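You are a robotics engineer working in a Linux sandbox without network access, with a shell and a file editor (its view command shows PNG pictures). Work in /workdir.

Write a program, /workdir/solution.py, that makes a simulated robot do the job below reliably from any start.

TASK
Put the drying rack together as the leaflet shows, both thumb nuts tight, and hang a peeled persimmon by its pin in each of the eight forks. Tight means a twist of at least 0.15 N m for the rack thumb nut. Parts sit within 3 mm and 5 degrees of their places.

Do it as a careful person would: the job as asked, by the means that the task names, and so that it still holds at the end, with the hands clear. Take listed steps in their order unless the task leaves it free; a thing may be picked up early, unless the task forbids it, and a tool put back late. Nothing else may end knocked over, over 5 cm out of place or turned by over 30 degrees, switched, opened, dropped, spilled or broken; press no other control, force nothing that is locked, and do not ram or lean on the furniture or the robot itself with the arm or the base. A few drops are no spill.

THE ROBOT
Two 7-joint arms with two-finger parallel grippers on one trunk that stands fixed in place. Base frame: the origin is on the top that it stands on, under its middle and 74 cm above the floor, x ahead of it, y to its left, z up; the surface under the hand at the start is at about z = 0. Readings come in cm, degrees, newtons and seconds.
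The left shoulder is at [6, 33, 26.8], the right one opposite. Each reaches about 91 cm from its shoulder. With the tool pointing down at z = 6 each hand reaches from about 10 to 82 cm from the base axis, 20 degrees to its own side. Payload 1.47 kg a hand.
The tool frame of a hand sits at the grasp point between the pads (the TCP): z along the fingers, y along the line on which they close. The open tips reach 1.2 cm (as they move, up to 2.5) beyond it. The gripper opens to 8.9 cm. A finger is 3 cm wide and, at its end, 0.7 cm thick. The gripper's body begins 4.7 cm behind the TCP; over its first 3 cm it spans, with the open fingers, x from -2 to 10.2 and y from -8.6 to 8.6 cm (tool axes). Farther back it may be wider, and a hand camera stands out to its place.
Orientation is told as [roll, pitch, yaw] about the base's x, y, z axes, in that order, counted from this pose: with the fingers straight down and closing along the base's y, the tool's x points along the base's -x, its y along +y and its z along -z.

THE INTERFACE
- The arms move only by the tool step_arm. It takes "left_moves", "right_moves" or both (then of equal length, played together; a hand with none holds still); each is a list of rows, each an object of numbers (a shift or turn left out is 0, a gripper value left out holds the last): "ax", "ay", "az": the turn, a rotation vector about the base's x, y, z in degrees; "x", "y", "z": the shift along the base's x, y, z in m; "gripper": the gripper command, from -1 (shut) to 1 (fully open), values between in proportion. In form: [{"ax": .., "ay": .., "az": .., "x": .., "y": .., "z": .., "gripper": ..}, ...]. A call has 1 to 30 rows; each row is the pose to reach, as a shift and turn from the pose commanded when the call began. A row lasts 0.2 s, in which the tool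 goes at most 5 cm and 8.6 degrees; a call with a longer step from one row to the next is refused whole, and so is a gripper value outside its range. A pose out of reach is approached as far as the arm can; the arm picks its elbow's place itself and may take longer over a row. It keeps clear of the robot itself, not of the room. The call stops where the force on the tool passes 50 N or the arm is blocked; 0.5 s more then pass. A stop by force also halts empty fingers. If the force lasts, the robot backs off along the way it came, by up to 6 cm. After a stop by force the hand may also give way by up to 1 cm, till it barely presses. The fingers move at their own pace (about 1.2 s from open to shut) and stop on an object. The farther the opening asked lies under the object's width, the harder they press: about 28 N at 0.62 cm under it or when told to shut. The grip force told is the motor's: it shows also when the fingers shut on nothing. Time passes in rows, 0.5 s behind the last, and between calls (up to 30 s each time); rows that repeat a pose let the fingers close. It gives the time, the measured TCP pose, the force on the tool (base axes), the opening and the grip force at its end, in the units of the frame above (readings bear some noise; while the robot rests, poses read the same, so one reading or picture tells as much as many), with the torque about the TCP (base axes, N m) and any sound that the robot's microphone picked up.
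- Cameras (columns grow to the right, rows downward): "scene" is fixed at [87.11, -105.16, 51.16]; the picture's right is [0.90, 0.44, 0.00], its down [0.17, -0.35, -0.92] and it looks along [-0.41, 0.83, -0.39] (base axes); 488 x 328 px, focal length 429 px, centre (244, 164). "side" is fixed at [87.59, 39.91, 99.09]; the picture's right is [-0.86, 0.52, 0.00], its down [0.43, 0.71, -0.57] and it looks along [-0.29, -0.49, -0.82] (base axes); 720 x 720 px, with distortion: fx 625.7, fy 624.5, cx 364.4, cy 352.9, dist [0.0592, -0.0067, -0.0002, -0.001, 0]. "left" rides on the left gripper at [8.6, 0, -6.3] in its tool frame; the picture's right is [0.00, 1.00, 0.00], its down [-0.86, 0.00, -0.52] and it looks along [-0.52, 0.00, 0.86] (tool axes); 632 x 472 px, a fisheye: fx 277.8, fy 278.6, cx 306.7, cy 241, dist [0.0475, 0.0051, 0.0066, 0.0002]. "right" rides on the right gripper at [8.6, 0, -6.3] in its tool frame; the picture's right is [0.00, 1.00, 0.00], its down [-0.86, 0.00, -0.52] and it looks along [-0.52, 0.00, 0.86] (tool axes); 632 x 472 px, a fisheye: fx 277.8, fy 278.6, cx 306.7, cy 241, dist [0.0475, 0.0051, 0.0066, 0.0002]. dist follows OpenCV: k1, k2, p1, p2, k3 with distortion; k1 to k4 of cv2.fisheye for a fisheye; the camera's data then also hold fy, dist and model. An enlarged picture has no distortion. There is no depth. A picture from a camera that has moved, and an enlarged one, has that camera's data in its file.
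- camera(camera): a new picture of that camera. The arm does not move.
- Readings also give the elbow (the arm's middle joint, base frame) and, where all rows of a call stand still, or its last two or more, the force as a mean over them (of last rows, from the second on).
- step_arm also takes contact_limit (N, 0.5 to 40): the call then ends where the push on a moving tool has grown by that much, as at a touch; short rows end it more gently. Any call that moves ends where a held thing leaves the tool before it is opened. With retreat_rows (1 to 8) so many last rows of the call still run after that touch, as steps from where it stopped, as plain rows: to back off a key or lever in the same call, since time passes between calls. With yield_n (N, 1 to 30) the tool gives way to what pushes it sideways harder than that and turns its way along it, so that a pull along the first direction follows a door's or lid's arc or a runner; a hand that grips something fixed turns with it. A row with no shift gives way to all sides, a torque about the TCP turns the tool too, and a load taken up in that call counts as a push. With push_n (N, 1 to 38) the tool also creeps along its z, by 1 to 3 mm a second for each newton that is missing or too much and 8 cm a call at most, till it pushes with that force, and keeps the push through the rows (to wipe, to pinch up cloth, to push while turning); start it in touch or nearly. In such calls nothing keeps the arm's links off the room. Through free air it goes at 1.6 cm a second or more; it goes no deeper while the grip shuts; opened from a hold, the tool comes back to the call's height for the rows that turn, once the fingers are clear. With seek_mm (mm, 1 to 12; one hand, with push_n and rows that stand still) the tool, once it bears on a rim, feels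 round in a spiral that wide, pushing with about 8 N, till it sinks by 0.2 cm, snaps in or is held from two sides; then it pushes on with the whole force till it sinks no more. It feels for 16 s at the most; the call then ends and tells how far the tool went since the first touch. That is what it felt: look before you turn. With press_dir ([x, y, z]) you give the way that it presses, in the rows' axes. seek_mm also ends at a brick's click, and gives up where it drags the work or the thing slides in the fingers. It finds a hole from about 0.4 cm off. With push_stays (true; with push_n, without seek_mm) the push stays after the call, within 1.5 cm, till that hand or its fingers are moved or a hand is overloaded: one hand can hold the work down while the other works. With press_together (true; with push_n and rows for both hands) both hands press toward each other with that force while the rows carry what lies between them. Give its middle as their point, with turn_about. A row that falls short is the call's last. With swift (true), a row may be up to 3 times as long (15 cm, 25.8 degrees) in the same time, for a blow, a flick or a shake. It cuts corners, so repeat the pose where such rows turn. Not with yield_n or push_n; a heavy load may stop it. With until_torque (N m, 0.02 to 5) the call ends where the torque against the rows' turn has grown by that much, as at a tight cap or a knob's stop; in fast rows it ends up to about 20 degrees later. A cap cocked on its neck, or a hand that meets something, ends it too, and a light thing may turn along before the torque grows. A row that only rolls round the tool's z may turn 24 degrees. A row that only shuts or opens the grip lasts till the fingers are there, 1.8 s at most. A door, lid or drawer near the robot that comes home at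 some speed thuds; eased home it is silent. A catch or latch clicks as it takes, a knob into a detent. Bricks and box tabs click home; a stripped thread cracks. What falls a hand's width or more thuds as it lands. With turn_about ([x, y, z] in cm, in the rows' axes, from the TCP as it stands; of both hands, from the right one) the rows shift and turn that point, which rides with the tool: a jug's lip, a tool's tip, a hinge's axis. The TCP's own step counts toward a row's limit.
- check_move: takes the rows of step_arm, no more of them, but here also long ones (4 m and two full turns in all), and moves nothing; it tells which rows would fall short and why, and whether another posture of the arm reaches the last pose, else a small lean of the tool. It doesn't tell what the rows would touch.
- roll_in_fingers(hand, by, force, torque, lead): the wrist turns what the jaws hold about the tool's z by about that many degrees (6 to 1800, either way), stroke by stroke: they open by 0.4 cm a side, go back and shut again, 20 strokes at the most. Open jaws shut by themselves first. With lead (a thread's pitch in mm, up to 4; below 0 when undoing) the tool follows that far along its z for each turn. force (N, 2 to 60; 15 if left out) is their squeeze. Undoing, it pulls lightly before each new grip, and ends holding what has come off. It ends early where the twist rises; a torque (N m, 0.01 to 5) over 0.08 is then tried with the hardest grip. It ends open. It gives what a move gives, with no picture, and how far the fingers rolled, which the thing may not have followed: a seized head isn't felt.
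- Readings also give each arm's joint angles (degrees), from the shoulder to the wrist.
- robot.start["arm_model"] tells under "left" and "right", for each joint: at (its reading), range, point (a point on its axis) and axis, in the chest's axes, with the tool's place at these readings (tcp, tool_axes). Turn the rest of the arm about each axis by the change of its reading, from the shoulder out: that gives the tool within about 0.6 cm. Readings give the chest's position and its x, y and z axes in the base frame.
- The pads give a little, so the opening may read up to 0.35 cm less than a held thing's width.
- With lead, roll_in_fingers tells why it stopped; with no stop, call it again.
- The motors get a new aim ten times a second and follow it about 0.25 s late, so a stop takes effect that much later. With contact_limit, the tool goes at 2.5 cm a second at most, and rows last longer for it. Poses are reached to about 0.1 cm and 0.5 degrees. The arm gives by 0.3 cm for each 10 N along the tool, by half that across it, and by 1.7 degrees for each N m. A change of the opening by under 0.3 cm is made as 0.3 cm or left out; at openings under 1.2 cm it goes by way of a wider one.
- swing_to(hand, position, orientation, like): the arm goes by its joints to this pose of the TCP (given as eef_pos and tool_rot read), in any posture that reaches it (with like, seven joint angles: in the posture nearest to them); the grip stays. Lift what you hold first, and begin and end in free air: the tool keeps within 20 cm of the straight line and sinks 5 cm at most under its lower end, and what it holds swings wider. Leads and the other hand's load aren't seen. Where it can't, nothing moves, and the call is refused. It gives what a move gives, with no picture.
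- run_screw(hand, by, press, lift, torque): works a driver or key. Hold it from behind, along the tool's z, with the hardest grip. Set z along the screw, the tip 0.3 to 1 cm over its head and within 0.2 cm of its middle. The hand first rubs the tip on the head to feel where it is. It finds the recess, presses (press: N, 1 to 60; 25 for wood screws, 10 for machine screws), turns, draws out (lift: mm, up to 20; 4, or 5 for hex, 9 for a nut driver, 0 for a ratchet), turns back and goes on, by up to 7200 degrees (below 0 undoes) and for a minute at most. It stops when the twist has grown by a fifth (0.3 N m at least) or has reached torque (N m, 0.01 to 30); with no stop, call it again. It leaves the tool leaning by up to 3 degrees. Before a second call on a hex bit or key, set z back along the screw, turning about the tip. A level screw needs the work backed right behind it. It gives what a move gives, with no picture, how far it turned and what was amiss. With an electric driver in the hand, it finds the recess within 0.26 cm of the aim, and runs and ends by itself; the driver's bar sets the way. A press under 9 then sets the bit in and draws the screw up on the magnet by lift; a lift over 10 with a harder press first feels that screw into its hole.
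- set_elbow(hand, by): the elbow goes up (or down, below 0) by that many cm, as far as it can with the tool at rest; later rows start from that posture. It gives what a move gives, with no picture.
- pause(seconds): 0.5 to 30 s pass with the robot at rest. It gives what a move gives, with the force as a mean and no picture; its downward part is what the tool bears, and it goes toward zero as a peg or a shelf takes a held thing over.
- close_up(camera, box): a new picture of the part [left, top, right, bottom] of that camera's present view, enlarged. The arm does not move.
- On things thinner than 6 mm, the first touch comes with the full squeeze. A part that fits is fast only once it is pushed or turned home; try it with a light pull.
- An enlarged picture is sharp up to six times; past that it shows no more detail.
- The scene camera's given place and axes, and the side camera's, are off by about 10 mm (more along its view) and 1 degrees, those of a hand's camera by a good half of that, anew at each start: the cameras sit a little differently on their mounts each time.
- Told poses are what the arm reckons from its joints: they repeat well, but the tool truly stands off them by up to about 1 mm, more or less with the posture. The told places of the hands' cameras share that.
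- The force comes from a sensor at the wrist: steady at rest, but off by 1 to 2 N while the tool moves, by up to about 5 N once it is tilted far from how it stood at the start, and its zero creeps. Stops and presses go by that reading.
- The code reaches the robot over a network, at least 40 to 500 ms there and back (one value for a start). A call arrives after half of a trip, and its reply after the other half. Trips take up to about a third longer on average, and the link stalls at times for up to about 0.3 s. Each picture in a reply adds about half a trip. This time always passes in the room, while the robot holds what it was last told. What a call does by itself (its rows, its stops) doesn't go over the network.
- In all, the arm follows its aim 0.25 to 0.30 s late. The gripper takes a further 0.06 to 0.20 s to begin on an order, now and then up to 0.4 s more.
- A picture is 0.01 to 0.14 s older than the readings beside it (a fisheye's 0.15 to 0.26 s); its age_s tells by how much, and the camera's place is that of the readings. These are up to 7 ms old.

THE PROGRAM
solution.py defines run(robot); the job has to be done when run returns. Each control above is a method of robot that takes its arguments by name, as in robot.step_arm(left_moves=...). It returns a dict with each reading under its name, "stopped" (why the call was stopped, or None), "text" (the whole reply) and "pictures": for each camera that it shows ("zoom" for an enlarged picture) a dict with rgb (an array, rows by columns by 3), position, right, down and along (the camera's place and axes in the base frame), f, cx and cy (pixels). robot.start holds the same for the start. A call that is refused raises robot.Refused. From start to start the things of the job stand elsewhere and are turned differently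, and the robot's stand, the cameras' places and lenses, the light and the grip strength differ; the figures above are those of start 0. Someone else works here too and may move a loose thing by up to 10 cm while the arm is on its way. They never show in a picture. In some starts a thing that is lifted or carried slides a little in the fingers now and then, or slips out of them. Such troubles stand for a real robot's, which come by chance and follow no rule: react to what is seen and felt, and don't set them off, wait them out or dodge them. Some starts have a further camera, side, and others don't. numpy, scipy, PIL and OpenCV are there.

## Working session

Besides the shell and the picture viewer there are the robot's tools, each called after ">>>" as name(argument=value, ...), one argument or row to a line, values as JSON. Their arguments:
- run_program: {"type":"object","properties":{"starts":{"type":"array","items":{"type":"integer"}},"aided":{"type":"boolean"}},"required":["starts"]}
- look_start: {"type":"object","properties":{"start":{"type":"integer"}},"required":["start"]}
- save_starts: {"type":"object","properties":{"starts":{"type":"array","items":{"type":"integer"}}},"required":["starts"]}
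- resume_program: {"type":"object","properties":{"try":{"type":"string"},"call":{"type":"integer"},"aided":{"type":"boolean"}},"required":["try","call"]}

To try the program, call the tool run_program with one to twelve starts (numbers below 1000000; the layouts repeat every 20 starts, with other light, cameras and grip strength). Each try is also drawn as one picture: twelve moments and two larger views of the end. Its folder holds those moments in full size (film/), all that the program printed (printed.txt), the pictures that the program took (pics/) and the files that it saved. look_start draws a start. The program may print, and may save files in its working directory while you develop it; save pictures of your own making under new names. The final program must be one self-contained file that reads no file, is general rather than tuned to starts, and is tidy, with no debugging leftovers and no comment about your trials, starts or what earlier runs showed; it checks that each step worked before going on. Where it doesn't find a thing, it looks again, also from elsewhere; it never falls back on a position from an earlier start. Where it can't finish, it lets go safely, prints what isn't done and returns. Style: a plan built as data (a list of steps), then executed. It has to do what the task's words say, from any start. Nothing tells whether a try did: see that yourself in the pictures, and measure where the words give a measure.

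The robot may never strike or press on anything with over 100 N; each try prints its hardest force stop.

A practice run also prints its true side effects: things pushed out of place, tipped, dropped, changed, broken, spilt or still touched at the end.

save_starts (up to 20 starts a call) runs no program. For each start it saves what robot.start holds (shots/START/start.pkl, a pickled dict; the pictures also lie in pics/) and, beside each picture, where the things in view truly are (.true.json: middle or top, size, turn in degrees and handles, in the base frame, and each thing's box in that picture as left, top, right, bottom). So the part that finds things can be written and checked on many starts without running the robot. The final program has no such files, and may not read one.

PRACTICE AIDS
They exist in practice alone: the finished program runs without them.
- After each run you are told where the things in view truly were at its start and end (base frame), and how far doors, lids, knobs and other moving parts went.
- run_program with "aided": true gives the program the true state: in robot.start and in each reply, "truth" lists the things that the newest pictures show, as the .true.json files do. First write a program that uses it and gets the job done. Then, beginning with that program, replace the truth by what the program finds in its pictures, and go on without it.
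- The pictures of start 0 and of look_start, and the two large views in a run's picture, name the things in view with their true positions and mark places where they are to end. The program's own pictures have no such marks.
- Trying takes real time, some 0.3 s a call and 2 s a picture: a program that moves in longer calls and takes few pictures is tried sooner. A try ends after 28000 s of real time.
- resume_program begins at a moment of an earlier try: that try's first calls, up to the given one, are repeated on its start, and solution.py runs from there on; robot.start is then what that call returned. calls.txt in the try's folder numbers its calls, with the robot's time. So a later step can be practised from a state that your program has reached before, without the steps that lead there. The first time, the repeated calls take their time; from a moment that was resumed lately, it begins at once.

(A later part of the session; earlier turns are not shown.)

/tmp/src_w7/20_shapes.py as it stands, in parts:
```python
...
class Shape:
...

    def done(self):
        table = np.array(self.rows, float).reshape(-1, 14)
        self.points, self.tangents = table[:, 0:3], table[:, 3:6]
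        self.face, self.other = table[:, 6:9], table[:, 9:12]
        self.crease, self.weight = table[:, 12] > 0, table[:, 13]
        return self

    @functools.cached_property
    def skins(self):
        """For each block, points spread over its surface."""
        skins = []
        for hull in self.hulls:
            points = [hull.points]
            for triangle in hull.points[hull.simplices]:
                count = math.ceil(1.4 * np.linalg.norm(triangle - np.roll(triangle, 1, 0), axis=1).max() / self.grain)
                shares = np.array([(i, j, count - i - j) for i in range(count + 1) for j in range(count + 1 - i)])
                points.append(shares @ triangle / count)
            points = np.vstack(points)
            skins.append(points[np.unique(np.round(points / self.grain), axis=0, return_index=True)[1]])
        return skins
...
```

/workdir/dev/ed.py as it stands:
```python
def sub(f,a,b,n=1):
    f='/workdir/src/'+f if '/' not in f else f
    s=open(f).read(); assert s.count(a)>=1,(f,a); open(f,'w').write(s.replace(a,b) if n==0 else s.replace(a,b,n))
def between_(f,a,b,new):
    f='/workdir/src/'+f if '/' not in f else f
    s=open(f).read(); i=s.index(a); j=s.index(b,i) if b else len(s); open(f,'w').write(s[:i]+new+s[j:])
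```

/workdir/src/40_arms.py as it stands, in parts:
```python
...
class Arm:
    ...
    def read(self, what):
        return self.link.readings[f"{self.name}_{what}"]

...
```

```bash
cd /workdir && python3 - <<'EOF'
exec(open('/workdir/dev/ed.py').read())
sub('20_shapes.py','''    @functools.cached_property
    def boxes(self):
        return np.array([np.stack([hull.min_bound, hull.max_bound], 1).ravel() for hull in self.hulls])

''','')
EOF
dev/mk.sh; python3 dev/unused.py; awk 'length>130{print FILENAME":"FNR": "length": "$0}' src/*.py; cat dev/mk.sh
```

```text
unused ['_', 'run']
2288 lines; over 130: 22 over 140 2 over 120 71
src/35_overhead.py:116: 133: LEAFLET_PATTERN = Pattern([("pale", 0.0, [oblong(-20.5, 20.5, -12.0, -10.4)], -0.5)] + [patch for z in (1.5, 5.0, 9.0) for patch in (
src/37_kinds.py:94: 137:     bar = [handle for x in (0.0, -POST_PITCH, POST_PITCH) for handle in handles((x, 0, 0.8), (90,), RAIL_WIDTH, (0.55, 0.0), abs(x) / 4)]
src/37_kinds.py:105: 144:                 rests=[(NUT_PATTERN, turned(Pose(), range(0, 45, 9)) + turned(overturned, range(0, 45, 9)) + turned(lying, range(0, 360, 12)))],
src/37_kinds.py:117: 135:                 landings=[(Pose(), 0.0), (tipped(FRUIT, 20, FRUIT_MIDDLE), 0.3), (tipped(FRUIT, 40, FRUIT_MIDDLE), 1.0), (lying, 4.0)],
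src/38_recognise.py:15: 131:         self.layers = np.float32(layers * view.uncovered(but=(BASE, HOLDER, RAIL, POST if kind is not POSTS else None))[..., None])
src/38_recognise.py:67: 139:     likely = chance.choice([guess.R for guess in [thing.pose, *thing.guesses]], 800) @ turn(chance.normal(0, 20 / levers ** 0.5, (800, 3)))
src/40_arms.py:26: 134:              for half, inner, outer, z0, z1 in ((1.5, 0.0, 0.75, -2.6, 0.0), (1.5, 0.0, 1.9, -4.6, -2.6), (2.0, 0.3, 4.1, -9.0, -4.6))
src/40_arms.py:28: 139:     return np.array(boxes + [(-2.0, 2.0, -5.2, 5.2, -6.3, -4.7), (-3.8, 3.8, -5.2, 5.2, -16.0, -6.3), (-6.5, -3.5, -2.2, 2.2, -15.0, -9.5),
src/40_arms.py:160: 131:         return [pose for a, b in zip((start, *goals), goals) if norm(b.offset_from(a)) > 1e-3 for pose in self.route(a, b, stride)]
src/50_scene.py:138: 137:         self.lost += [(thing.kind, thing.middle) for thing in before if all(norm(thing.middle - now.middle) > 2.0 for now in self.loose)]
src/50_scene.py:176: 149:         return 0.25 + 0.75 * max((math.exp(-(norm((thing.middle - p)[:2]) / 25.0) ** 2) for kind, p in self.lost if kind is thing.kind), default=0.0)
src/50_scene.py:194: 136:         return ["tray"] * (len(self.trays) < 2) + ["leaflet"] * (not self.leaflets) + [kind.name for kind in KINDS if self.wanted(kind)]
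src/60_planning.py:128: 135:             misses = sum(norm(pose.p - other.p) < 1.5 and (np.abs(np.diag(pose.R.T @ other.R)) > 0.95).all() for other in scene.missed)
src/60_planning.py:131: 135:                 grasp = Grasp(arm, thing, grip, grip.width + spare, standoff, cost + grip.cost + 1.5 * misses ** 2 + strain(arm, pose))
src/60_planning.py:142: 135:         free = least > margin and way_up(arm, backed(pose, grasp.standoff), lambda step: clearance(arm, step, grasp.opening, crowd))[1]
src/60_planning.py:215: 131:     """Level spots between the trays and in them, with costs for lying far from an arm, near the table's edge or by tall things."""
src/60_planning.py:240: 139:     for (rest, rest_cost), (spot, spot_cost), yaw in itertools.product(attitudes(kind, held), free_spots(scene, taken), range(0, 360, 30)):
src/70_job.py:195: 140:         guesses = [Pose(pivot, turn(angle * axes[:, 1])) @ Pose(-pivot) @ pose for angle in np.linspace(0.0, sag, 1 + round(abs(sag) / 12))]
src/70_job.py:395: 137:         hole = min((rail.at([x, 0.0, RAIL_THICK]) for x in (-POST_PITCH, POST_PITCH)), key=lambda p: norm(p - scene.base.at(place.seat)))
src/70_job.py:449: 136:         outside, mouth = (arm.eased(hold.tool(raised.shifted(d * outward)), lean * place.lean) for d, lean in ((4.5, 2.0), (2.75, 1.0)))
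src/80_plan.py:36: 133:             plan.append(Step(f"a {place.kind.name} at {place.name}", Job.mount, (place, puts[place.kind]), place.kind is not FRUITS))
src/80_plan.py:37: 140:     return plan + [Step(f"a last look at {place.name}", Job.mount, (place, Job.hang), False, 4) for place in places if place.kind is FRUITS]
#!/bin/sh
cd /workdir; if [ -z "$1" ]; then cat src/*.py > solution.py; else cat src/*.py dev/devtools.py "$@" > solution.py; fi; python3 -m py_compile solution.py
```

```bash
cd /workdir && cat src/30_views.py src/35_overhead.py src/38_recognise.py
```

```text
# ------------------------------------------------------- pictures and fitting

class Lens:
    """How a camera sits off its told place: a shift and a turn in its own axes."""

    def __init__(self):
        self.offset = Pose()


class View:
    """One picture with its camera, and the things that stand in the way in it."""

    def __init__(self, picture, lens, screens=()):
        self.rgb = np.asarray(picture["rgb"])
        axes = np.stack([picture["right"], picture["down"], picture["along"]], 1)
        left, _, right = np.linalg.svd(axes)
        self.told = Pose(picture["position"], left @ right)
        self.lens = lens
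        self.screens = list(screens)
        self.focal = vec(picture["f"], picture.get("fy", picture["f"]))
        self.centre = vec(picture["cx"], picture["cy"]) - 0.5
        self.size = vec(self.rgb.shape[1], self.rgb.shape[0])
        self.model = picture.get("model")
        self.dist = picture.get("dist")
        self.smoothed = {}

    @property
    def eye(self):
        return self.told @ self.lens.offset

    def behind(self, screens):
        """The same view with more things in the way."""
        view = copy.copy(self)
        view.screens = self.screens + list(screens)
        return view

    def bent(self, angle):
        k, square_ = self.dist, angle * angle
        return angle * (1 + square_ * (k[0] + square_ * (k[1] + square_ * (k[2] + square_ * k[3]))))

    def project(self, points):
        q = self.eye.local(points)
        if self.model == "fisheye":
            radius = np.hypot(q[..., 0], q[..., 1]) + 1e-9
            flat = q[..., :2] * (self.bent(np.arctan2(radius, q[..., 2])) / radius)[..., None]
        else:
            flat = q[..., :2] / np.maximum(q[..., 2:], 1e-3)
        return self.centre + self.focal * flat

    def shows(self, points, border=3.0):
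        pixels = self.project(points)
        inside = ((pixels > border) & (pixels < self.size - 1 - border)).all(-1)
        ahead = unit(self.eye.local(points))[..., 2]
        return inside & (ahead > 0.52)

    def clear(self, points, margin=0.15):
        """Which points are in the picture with no screen in front of them."""
        free = self.shows(points)
        for shape, pose in self.screens:
            index = np.flatnonzero(free)
            free[index] = ~shape.hides(pose.local(self.eye.p), pose.local(points[index]), margin)
        return free

    def uncovered(self, but=()):
        """1 where the picture shows the room and none of its screens, else 0."""
        mask = np.uint8(cv2.blur(self.rgb.max(-1), (5, 5)) > 12)
        mask[[0, 1, -2, -1]] = mask[:, [0, 1, -2, -1]] = 0
        for shape, pose in self.screens:
            for skin in shape.skins if shape not in but else ():
                points = pose.at(skin)
                pixels = self.project(points[unit(self.eye.local(points))[:, 2] > 0.2])
                if len(pixels) > 2:
                    cv2.fillConvexPoly(mask, cv2.convexHull(np.int32(np.rint(pixels))), 0)
        return np.float32(cv2.erode(mask, np.ones((5, 5), np.uint8)))

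    def sample(self, image, points):
        pixels = self.project(points).astype(np.float32)
        return cv2.remap(image, pixels[..., 0], pixels[..., 1], cv2.INTER_LINEAR, borderMode=cv2.BORDER_REPLICATE)

    def smooth(self, sigma):
        sigma = 0.7 * 1.5 ** max(0, round(math.log(max(sigma, 0.1) / 0.7, 1.5)))
        if sigma not in self.smoothed:
            self.smoothed[sigma] = cv2.GaussianBlur(self.rgb.astype(np.float32), (0, 0), sigma)
        return self.smoothed[sigma], sigma


class Traces:
    """The contrast across each visible edge sample of a placed shape, up to span to either side."""

    STEPS = 24

    def __init__(self, view, shape, pose, span):
        eye = view.eye
        index = shape.visible(pose.local(eye.p))
        self.index = index = index[view.clear(pose.at(shape.points[index]))]
        self.view, self.shape, self.span = view, shape, span
        self.points = pose.at(shape.points[index])
        self.tangents = shape.tangents[index] @ pose.R.T
        self.across = unit(np.cross(self.tangents, self.points - eye.p))
        self.weight = shape.weight[index]
        self.step = span / self.STEPS
        self.contrast = np.zeros((len(index), 2 * self.STEPS + 1))
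        if len(index):
            self.measure(view.focal[0] / np.median(np.linalg.norm(self.points - eye.p, axis=1)))

    def measure(self, scale):
        image, sigma = self.view.smooth(0.8 * self.step * scale)
        lag = max(1, round(sigma / scale / self.step))
        offsets = np.arange(-self.STEPS - lag, self.STEPS + lag + 1) * self.step
        lines = self.points[:, None] + offsets[:, None] * self.across[:, None]
        slide = 0.2 * self.shape.spacing * self.tangents[:, None]
        colour = sum(self.view.sample(image, lines + k * slide) for k in (-1, 0, 1)) / 3
        change = np.linalg.norm(colour[:, 2 * lag:] - colour[:, :-2 * lag], axis=2)
        self.contrast = change / (30.0 + np.linalg.norm(colour, axis=2).mean(1, keepdims=True))

    def rates(self, origin):
        """How far each sample moves across its edge for a twist about origin."""
        lever = np.cross(self.points - origin, self.across) * math.radians(1.0)
        return np.hstack([self.across, lever])

    def planes(self):
        """For each sample on an edge: its place in the shape, its sight plane, its weight."""
        c, offsets = self.contrast, np.arange(-self.STEPS, self.STEPS + 1) * self.step
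        peak = np.zeros_like(c, bool)
        peak[:, 1:-1] = (c[:, 1:-1] >= c[:, :-2]) & (c[:, 1:-1] > c[:, 2:]) & (c[:, 1:-1] > FAINT_EDGE)
        merit = peak * c / (c + CLEAR_EDGE) * np.exp(-(offsets / self.span) ** 2)
        rows = np.flatnonzero(peak.any(1))
        best = merit[rows].argmax(1)
        before, here, after = c[rows, best - 1], c[rows, best], c[rows, best + 1]
        shift = offsets[best] + self.step * 0.5 * (before - after) / (before - 2 * here + after - 1e-9)
        eye = self.view.eye
        normals = unit(np.cross(self.tangents[rows], self.points[rows] + shift[:, None] * self.across[rows] - eye.p))
        return self.shape.points[self.index[rows]], normals @ eye.R, self.weight[rows] * here / (here + CLEAR_EDGE)


FAINT_EDGE, CLEAR_EDGE = 0.025, 0.08


def search(shape, pose, views, moves, span):
    """The best of a grid of poses. moves lists (twist of one step, steps to either side)."""
    counts = np.stack(np.meshgrid(*[np.arange(-n, n + 1) for _, n in moves]), -1).reshape(-1, len(moves))
    twists = counts @ np.array([twist for twist, _ in moves], float)
    score, total = np.zeros(len(twists)), 1e-6
    for view in views:
        traces = Traces(view, shape, pose, span)
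        merit = traces.contrast / (traces.contrast + CLEAR_EDGE)
        merit = np.pad(merit - merit.mean(1, keepdims=True), ((0, 0), (1, 1)))
        columns = np.rint(twists @ traces.rates(pose.p).T / traces.step).astype(int) + Traces.STEPS + 1
        score += merit[np.arange(len(merit)), columns.clip(0, merit.shape[1] - 1)] @ traces.weight
        total += traces.weight.sum()
    best = score.argmax()
    return pose.nudged(twists[best]), score[best] / total


def adjust(sightings, pose, prior, stiffness, scale, lens=None):
    """Robust least squares on sight planes, for the pose and, if given, the lens's offset."""
    size = 12 if lens else 6
    for _ in range(4):
        normal, pull = np.zeros((size, size)), np.zeros(size)
        normal[:6, :6] += stiffness
        pull[:6] -= stiffness @ pose.offset_from(prior)
        for view, (points, planes, weight) in sightings:
            eye, world = view.eye, pose.at(points)
            seen, across = eye.local(world), planes @ eye.R.T
            miss = (seen * planes).sum(1)
            weight = weight * np.clip(1 - (miss / scale) ** 2, 0, 1) ** 2 / EDGE_NOISE ** 2
            rates = [across, np.cross(world - pose.p, across) * math.radians(1.0)]
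            if lens:
                rates += [-planes, -np.cross(seen, planes) * math.radians(1.0)]
            rates = np.hstack(rates)
            normal += rates.T @ (rates * weight[:, None])
            pull -= rates.T @ (miss * weight)
        if lens:
            normal[6:, 6:] += np.eye(6) / MOUNT_ERROR ** 2
            pull[6:] -= lens.offset.offset_from(Pose()) / MOUNT_ERROR ** 2
        change = np.linalg.solve(normal, pull)
        pose = pose.nudged(change[:6])
        if lens:
            lens.offset = lens.offset @ Pose(change[6:9], turn(change[9:]))
    return pose


EDGE_NOISE, MOUNT_ERROR = 0.06, 0.8


def about(pivot):
    """The matrix that takes a twist about the origin to the same twist about the pivot."""
    matrix = np.eye(6)
    matrix[:3, 3:] = np.cross(np.eye(3), pivot).T * math.radians(1.0)
    return matrix


def leeway(shift, turning, axes=np.eye(3), pivot=np.zeros(3)):
    """Stiffness of a prior from the deviations that it allows along and about three axes through a pivot."""
    stiffness = np.diag(1.0 / np.concatenate([np.broadcast_to(shift, 3), np.broadcast_to(turning, 3)]) ** 2)
    change = np.kron(np.eye(2), axes.T) @ about(pivot)
    return change.T @ stiffness @ change


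def fit(shape, pose, views, stiffness, spans=(0.3, 0.18, 0.12), prior=None):
    """The pose that lays the shape's edges on the pictures' edges."""
    prior = prior or pose
    for span in spans:
        sightings = [(view, Traces(view, shape, pose, span).planes()) for view in views]
        pose = adjust(sightings, pose, prior, stiffness, span)
    return pose


def support(shape, pose, views, within=0.06):
    """The share of the shape's visible edges that the pictures show within that distance."""
    shown, total = 0.0, 8.0
    for view in views:
        near = max(within, 0.9 * norm(pose.p - view.eye.p) / view.focal[0])
        traces = Traces(view, shape, pose, 2.5 * near)
        points, planes, weight = traces.planes()
        miss = (view.eye.local(pose.at(points)) * planes).sum(1)
        shown += weight[np.abs(miss) < near].sum()
        total += traces.weight.sum()
    return float(shown / total)


def level_moves(reach, turning):
    """A grid of shifts over the table and of turns about the vertical, for search."""
    return [([reach / 8, 0, 0, 0, 0, 0], 8), ([0, reach / 8, 0, 0, 0, 0], 8), ([0, 0, 0, 0, 0, turning / 3], 3 if turning else 0)]


ON_TABLE = leeway((1.0, 1.0, 0.03), (0.1, 0.1, 5.0))
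RESTING = leeway((0.5, 0.5, 0.15), (1.5, 1.5, 5.0))


def locate(shape, guesses, views, stiffness, reach=1.2, turning=4.5, spans=(0.3, 0.2, 0.15)):
    """The best fit that any of the guesses leads to, and its support."""
    tried = [search(shape, guess, views, level_moves(reach, turning), 1.6 * reach) for guess in guesses]
    fits = [fit(shape, pose, views, stiffness, spans) for pose, _ in sorted(tried, key=lambda pair: -pair[1])[:4]]
    return max(((pose, support(shape, pose, views)) for pose in fits), key=lambda pair: pair[1])


def calibrate(lens, views, base):
    """Finds the lens's offset and the base together. Gives the base and its support in each view."""
    sightings = []
    for view in views:
        seen, _ = search(BASE, base, [view], level_moves(2.0, 3.5), 3.2)
        seen, _ = search(BASE, seen, [view], level_moves(0.5, 1.0), 0.9)
        seen = fit(BASE, seen, [view], leeway(0.5, 1.0), (0.35, 0.25))
        sightings.append((view, Traces(view, BASE, seen, 0.2).planes()))
    prior = base
    for scale in (3.0, 1.0, 0.4):
        base = adjust(sightings, base, prior, ON_TABLE, scale, lens)
    for span in (0.25, 0.15, 0.12):
        sightings = [(view, Traces(view, BASE, base, span).planes()) for view in views]
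        base = adjust(sightings, base, prior, ON_TABLE, span, lens)
    return base, [support(BASE, base, [view]) for view in views]


# ------------------------------------------------------ finding things by colour

AREA, WIDE_AREA, CELL = (16.0, 78.0, -70.0, 48.0), (10.0, 80.0, -76.0, 60.0), 0.4


def ramp(value, low, high):
    return np.clip((value - low) / (high - low), 0.0, 1.0)


def colour_layers(view):
    """Soft colour classes from ratios of the channels, which exposure leaves alone."""
    logs = np.log(view.smooth(0.7)[0] + 8.0)
    red, yellow = logs[..., 0] - logs[..., 1], logs[..., 1] - logs[..., 2]
    warmth = red + yellow
    return {
        "orange": ramp(yellow, 0.55, 0.75) * ramp(red, 0.12, 0.28),
        "red": ramp(red - yellow, 0.15, 0.35) * ramp(yellow, -0.12, -0.03),
        "green": ramp(-red, 0.1, 0.35) * ramp(yellow, 0.0, 0.15),
        "wood": ramp(warmth, 0.42, 0.7) * ramp(-yellow, -0.85, -0.65) * ramp(yellow - 0.5 * red, 0.0, 0.12)
        * ramp(red - 0.5 * yellow, -0.08, 0.04),
        "pale": ramp(-warmth, -0.3, -0.18) * ramp(logs.mean(-1) - np.median(logs), -0.2, 0.1),
        "warm": np.clip(warmth, -0.1, 0.7),
        "light": logs.mean(-1),
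    }


@dataclass
class Pattern:
    """Patches (colour layer, height, outlines, weight) whose weighted means add up where a thing lies."""

    patches: list
    yaws: range
    least: float
    apart: float


class Overhead:
    """Pictures laid over each other on level grids, one for each colour layer and height.

    A lift raises all heights. With earlier pictures, only what is new since then counts.
    """

    def __init__(self, views, lift=0.0, area=AREA, earlier=None):
        self.views, self.lift = views, lift
        self.earlier = earlier and Overhead(earlier, lift, area)
        self.layers = [colour_layers(view) for view in views]
        self.open = [view.uncovered() for view in views]
        self.grid = np.stack(np.meshgrid(np.arange(*area[:2], CELL), np.arange(*area[2:], CELL), indexing="ij"), -1)
        self.slices = {}

    def sights(self, points):
        """For each view: where the points lie in its picture, and how well it sees them."""
        for view, uncovered in zip(self.views, self.open):
            pixels = view.project(points).astype(np.float32)
            steep = np.clip(unit(view.eye.p - points)[..., 2], 0.0, 1.0)
            yield pixels, cv2.remap(uncovered, pixels, None, cv2.INTER_LINEAR) * steep ** 3 * (steep > 0.5)

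    def sees(self, points):
        return bool((sum(weight for _, weight in self.sights(points[None])) > 0.25).all())

    def slice(self, layer, z):
        if z not in self.slices:
            self.slices[z] = list(self.sights(np.dstack([self.grid, np.full(self.grid.shape[:2], z + self.lift)])))
        total = sum(weight for _, weight in self.slices[z])
        summed = sum(weight * cv2.remap(layers[layer], pixels, None, cv2.INTER_LINEAR)
                     for layers, (pixels, weight) in zip(self.layers, self.slices[z]))
        image = summed / np.maximum(total, 1e-3)
        if self.earlier:
            image = np.maximum(image - self.earlier.slice(layer, z)[0], 0.0)
        return np.float32(image), np.float32(total > 0.02)

    def mean_under(self, image, seen, outlines, yaw):
        """The mean of the image under the turned outlines, and the share of them that is seen."""
        corners = [outline @ spin(yaw)[:2, :2].T / CELL for outline in outlines]
        half = math.ceil(max(np.abs(c).max() for c in corners)) + 1
        fine = np.zeros((3 * (2 * half + 1),) * 2, np.uint8)
        cv2.fillPoly(fine, [np.int32(np.rint(3 * (c[:, ::-1] + half) + 1)) for c in corners], 255)
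        kernel = cv2.resize(np.float32(fine), (2 * half + 1,) * 2, interpolation=cv2.INTER_AREA)
        total, share = (cv2.filter2D(a, -1, kernel / kernel.sum(), borderType=cv2.BORDER_CONSTANT) for a in (image * seen, seen))
        return total / np.maximum(share, 1e-3), share

    def find(self, pattern, most, lenient=False):
        """The best matches as (score, x, y, yaw)."""
        slices = [self.slice(layer, z) for layer, z, _, _ in pattern.patches]
        scores = []
        for yaw in pattern.yaws:
            means, shares = zip(*(self.mean_under(*pair, patch[2], yaw) for pair, patch in zip(slices, pattern.patches)))
            score = sum(patch[3] * mean for patch, mean in zip(pattern.patches, means))
            scores.append(score * ramp(np.min(shares, 0), 0.25, 0.6))
        best, which = np.max(scores, 0), np.argmax(scores, 0)
        found = []
        while len(found) < most and best.max() > pattern.least * (0.4 if lenient else 1.0):
            cell = np.unravel_index(best.argmax(), best.shape)
            found.append((float(best[cell]), *self.grid[cell], pattern.yaws[which[cell]]))
            best[np.linalg.norm(self.grid - self.grid[cell], axis=-1) < pattern.apart] = 0.0
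        return found


def disc(radius):
    return [ring(radius, 16)]


def band(inner, outer):
    return [ring(outer, 16), ring(inner, 16)]


def frame(x, y, width):
    return [oblong(-x - width, x + width, -y - width, y + width), oblong(-x, x, -y, y)]


BASE_PATTERN = Pattern([("warm", 2.0, mirrored(-12.6, 12.6, 2.9, 6.4), -1.0),
                        ("warm", 2.0, [oblong(-13.6, 13.6, -2.0, 2.0)], 0.5),
                        ("warm", 2.0, frame(13.2, 7.0, 1.0), 0.5)], range(0, 180, 3), 0.2, 12.0)
TRAY_PATTERN = Pattern([("light", 1.0, frame(14.4, 11.4, 1.4), -1.0),
                        ("light", 1.0, frame(16.3, 13.3, 1.4), 1.0)], range(0, 180, 3), 0.3, 20.0)
LEAFLET_PATTERN = Pattern([("pale", 0.0, [oblong(-20.5, 20.5, -12.0, -10.4)], -0.5)] + [patch for z in (1.5, 5.0, 9.0) for patch in (
    ("pale", z, [oblong(-20.5, 20.5, leaflet_front(z) - 0.4, leaflet_front(z) + 0.8)], 0.33),
    ("pale", z, [oblong(x, x + 2.5, leaflet_front(z) - 1.0, leaflet_front(z) + 1.0) for x in (-24.0, 21.5)], -0.17))],
    range(30, 150, 3), 0.4, 20.0)
RAIL_PATTERN = Pattern([("green", 1.6, [o + [x, 0] for x in FORK_PLACES for o in mirrored(-0.9, 0.9, 1.6, 5.6)], 1.0),
                        ("green", 1.6, [oblong(x - 2.4, x + 2.4, -6, 6) for x in (-8, 0, 8)], -1.0)], range(0, 180, 3), 0.3, 12.0)
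STANDING_POST_PATTERN = Pattern([patch for z in (3.0, 5.0, 7.5, 10.0) for patch in
                                 (("wood", z, disc(0.8), 0.25), ("wood", z, band(1.7, 2.6), -0.25))], range(1), 0.15, 3.0)
LYING_POST_PATTERN = Pattern([("wood", 1.6, [oblong(-5, 5, -0.8, 0.8)], 1.0),
                              ("wood", 1.6, frame(5.8, 1.5, 0.8), -1.0)], range(0, 180, 6), 0.25, 4.0)
NUT_PATTERN = Pattern([("red", 1.6, disc(1.2), 1.0), ("red", 1.6, band(2.0, 3.0), -1.0)], range(1), 0.3, 2.4)
FRUIT_PATTERN = Pattern([("orange", 2.6, band(1.0, 2.4), 1.0), ("orange", 2.6, band(3.1, 3.9), -0.6)], range(1), 0.35, 4.4)


# ------------------------------------------------- a part that lies any which way

class Likeness:
    """Rates many poses of a part at once by one picture's edges and colours, blurred to a scale."""

    def __init__(self, view, kind, near):
        self.view, self.kind = view, kind
        self.density = view.focal[0] / norm(near - view.eye.p)
        image, sigma = view.smooth(0.03 * self.density)
        shade = 30.0 + np.linalg.norm(image, axis=2, keepdims=True)
        gx, gy = (cv2.Sobel(image, cv2.CV_32F, *order) * sigma / 4 / shade for order in ((1, 0), (0, 1)))
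        doubled = np.dstack([(gx * gx - gy * gy).sum(2), 2 * (gx * gy).sum(2)])
        strength = np.sqrt(np.linalg.norm(doubled, axis=2, keepdims=True))
        layers = np.dstack([doubled / (strength + CLEAR_EDGE) ** 2 / sigma, colour_layers(view)[kind.colour]])
        self.layers = np.float32(layers * view.uncovered(but=(BASE, HOLDER, RAIL, POST if kind is not POSTS else None))[..., None])
        self.blurred = self.layers

    def blur(self, scale):
        sigma = max(1.0, scale * self.density)
        self.blurred = cv2.GaussianBlur(self.layers, (0, 0), sigma)
        edges = self.blurred[..., :2] * 1.5 * sigma
        self.blurred[..., :2] = edges / np.maximum(np.linalg.norm(edges, axis=2, keepdims=True), 1.0)

    def under(self, pixels):
        column, row = np.moveaxis(np.rint(pixels.clip(0, self.view.size - 1)).astype(int), -1, 0)
        return self.blurred[row, column]

    def rate(self, origins, axes):
        shape, view = self.kind.shape, self.view
        eyes = np.einsum("nji,nj->ni", axes, view.eye.p - origins)
        first, second = (eyes @ normals.T - (normals * shape.points).sum(1) for normals in (shape.face, shape.other))
        shown = np.where(shape.crease, np.maximum(first, second) > 0, first * second < 0)
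        which, index = np.nonzero(shown & (~shape.crease | (np.arange(len(shape.points)) % 2 == 0)))
        points, tangents = (np.einsum("nij,nj->ni", axes[which], table[index]) for table in (shape.points, shape.tangents))
        pixels = view.project(origins[which] + points)
        du, dv = unit(view.project(origins[which] + points + 0.05 * tangents) - pixels).T
        edges, weight = self.under(pixels), shape.weight[index] * (1 + shape.crease[index])
        match = edges[:, 0] * (dv * dv - du * du) - edges[:, 1] * 2 * du * dv
        inner = self.kind.coloured[::len(self.kind.coloured) // 30]
        colour = self.under(view.project(origins[:, None] + inner @ axes.transpose(0, 2, 1)))[..., 2].mean(1)
        return np.bincount(which, weight * match, len(origins)) / (np.bincount(which, weight, len(origins)) + 8.0) + 0.6 * colour


def fittest(scores, axes, count):
    """The indices of the best poses, of which no more than a twelfth point the same way."""
    kept, crowds = [], collections.Counter()
    for i in np.argsort(-scores):
        way = tuple(np.rint(2.5 * axes[i, :, 2]))
        crowds[way] += 1
        if crowds[way] <= count / 12:
            kept.append(i)
    return kept[:count]


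def recognise(thing, views, floor):
    """The pose and support of a part near where it was seen, by letting many poses climb toward the pictures."""
    kind, shape, chance = thing.kind, thing.kind.shape, np.random.default_rng(0)
    judges = [Likeness(view, kind, thing.middle) for view in views]
    middle = vec(0.0, 0.0, kind.middle)
    levers = np.sqrt([(np.cross(shape.points - middle, axis) ** 2).sum(1).mean() for axis in np.eye(3)])

    def rate(middles, axes):
        origins = middles - axes @ middle
        sunk = floor - 0.3 - (origins[:, 2] + (axes[:, 2] @ shape.points[::9].T).min(1))
        return sum(judge.rate(origins, axes) for judge in judges) / len(judges) - 0.3 * np.maximum(sunk, 0.0)

    likely = chance.choice([guess.R for guess in [thing.pose, *thing.guesses]], 800) @ turn(chance.normal(0, 20 / levers ** 0.5, (800, 3)))
    axes = np.concatenate([likely, Rotation.from_quat(chance.normal(size=(800, 4))).as_matrix()])
    middles = thing.middle + chance.normal(0, [1.0, 1.0, 1.3], (len(axes), 3))
    for scale, rounds, count in ((0.9, 8, 900), (0.6, 10, 450), (0.4, 14, 240), (0.25, 20, 120), (0.15, 25, 60), (0.09, 25, 12)):
        for judge in judges:
            judge.blur(scale * min(1.0, levers.mean() / 2.5))
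        scores = rate(middles, axes)
        for _ in range(rounds):
            steps = chance.normal(size=(len(axes), 6)) * scale * chance.choice([0.15, 0.4, 1.0], (len(axes), 1))
            trial = middles + steps[:, :3], axes @ turn(np.degrees(1.5 * steps[:, 3:] / levers))
            rated = rate(*trial)
            better = rated > scores
            middles[better], axes[better], scores[better] = trial[0][better], trial[1][better], rated[better]
        kept = fittest(scores, axes, count)
        middles, axes = middles[kept], axes[kept]
    fits = [fit(shape, Pose(p - R @ middle, R), views, leeway(0.5, 6.0)) for p, R in zip(middles[:6], axes)]
    return max(((pose, support(shape, pose, views)) for pose in fits), key=lambda pair: pair[1])
```

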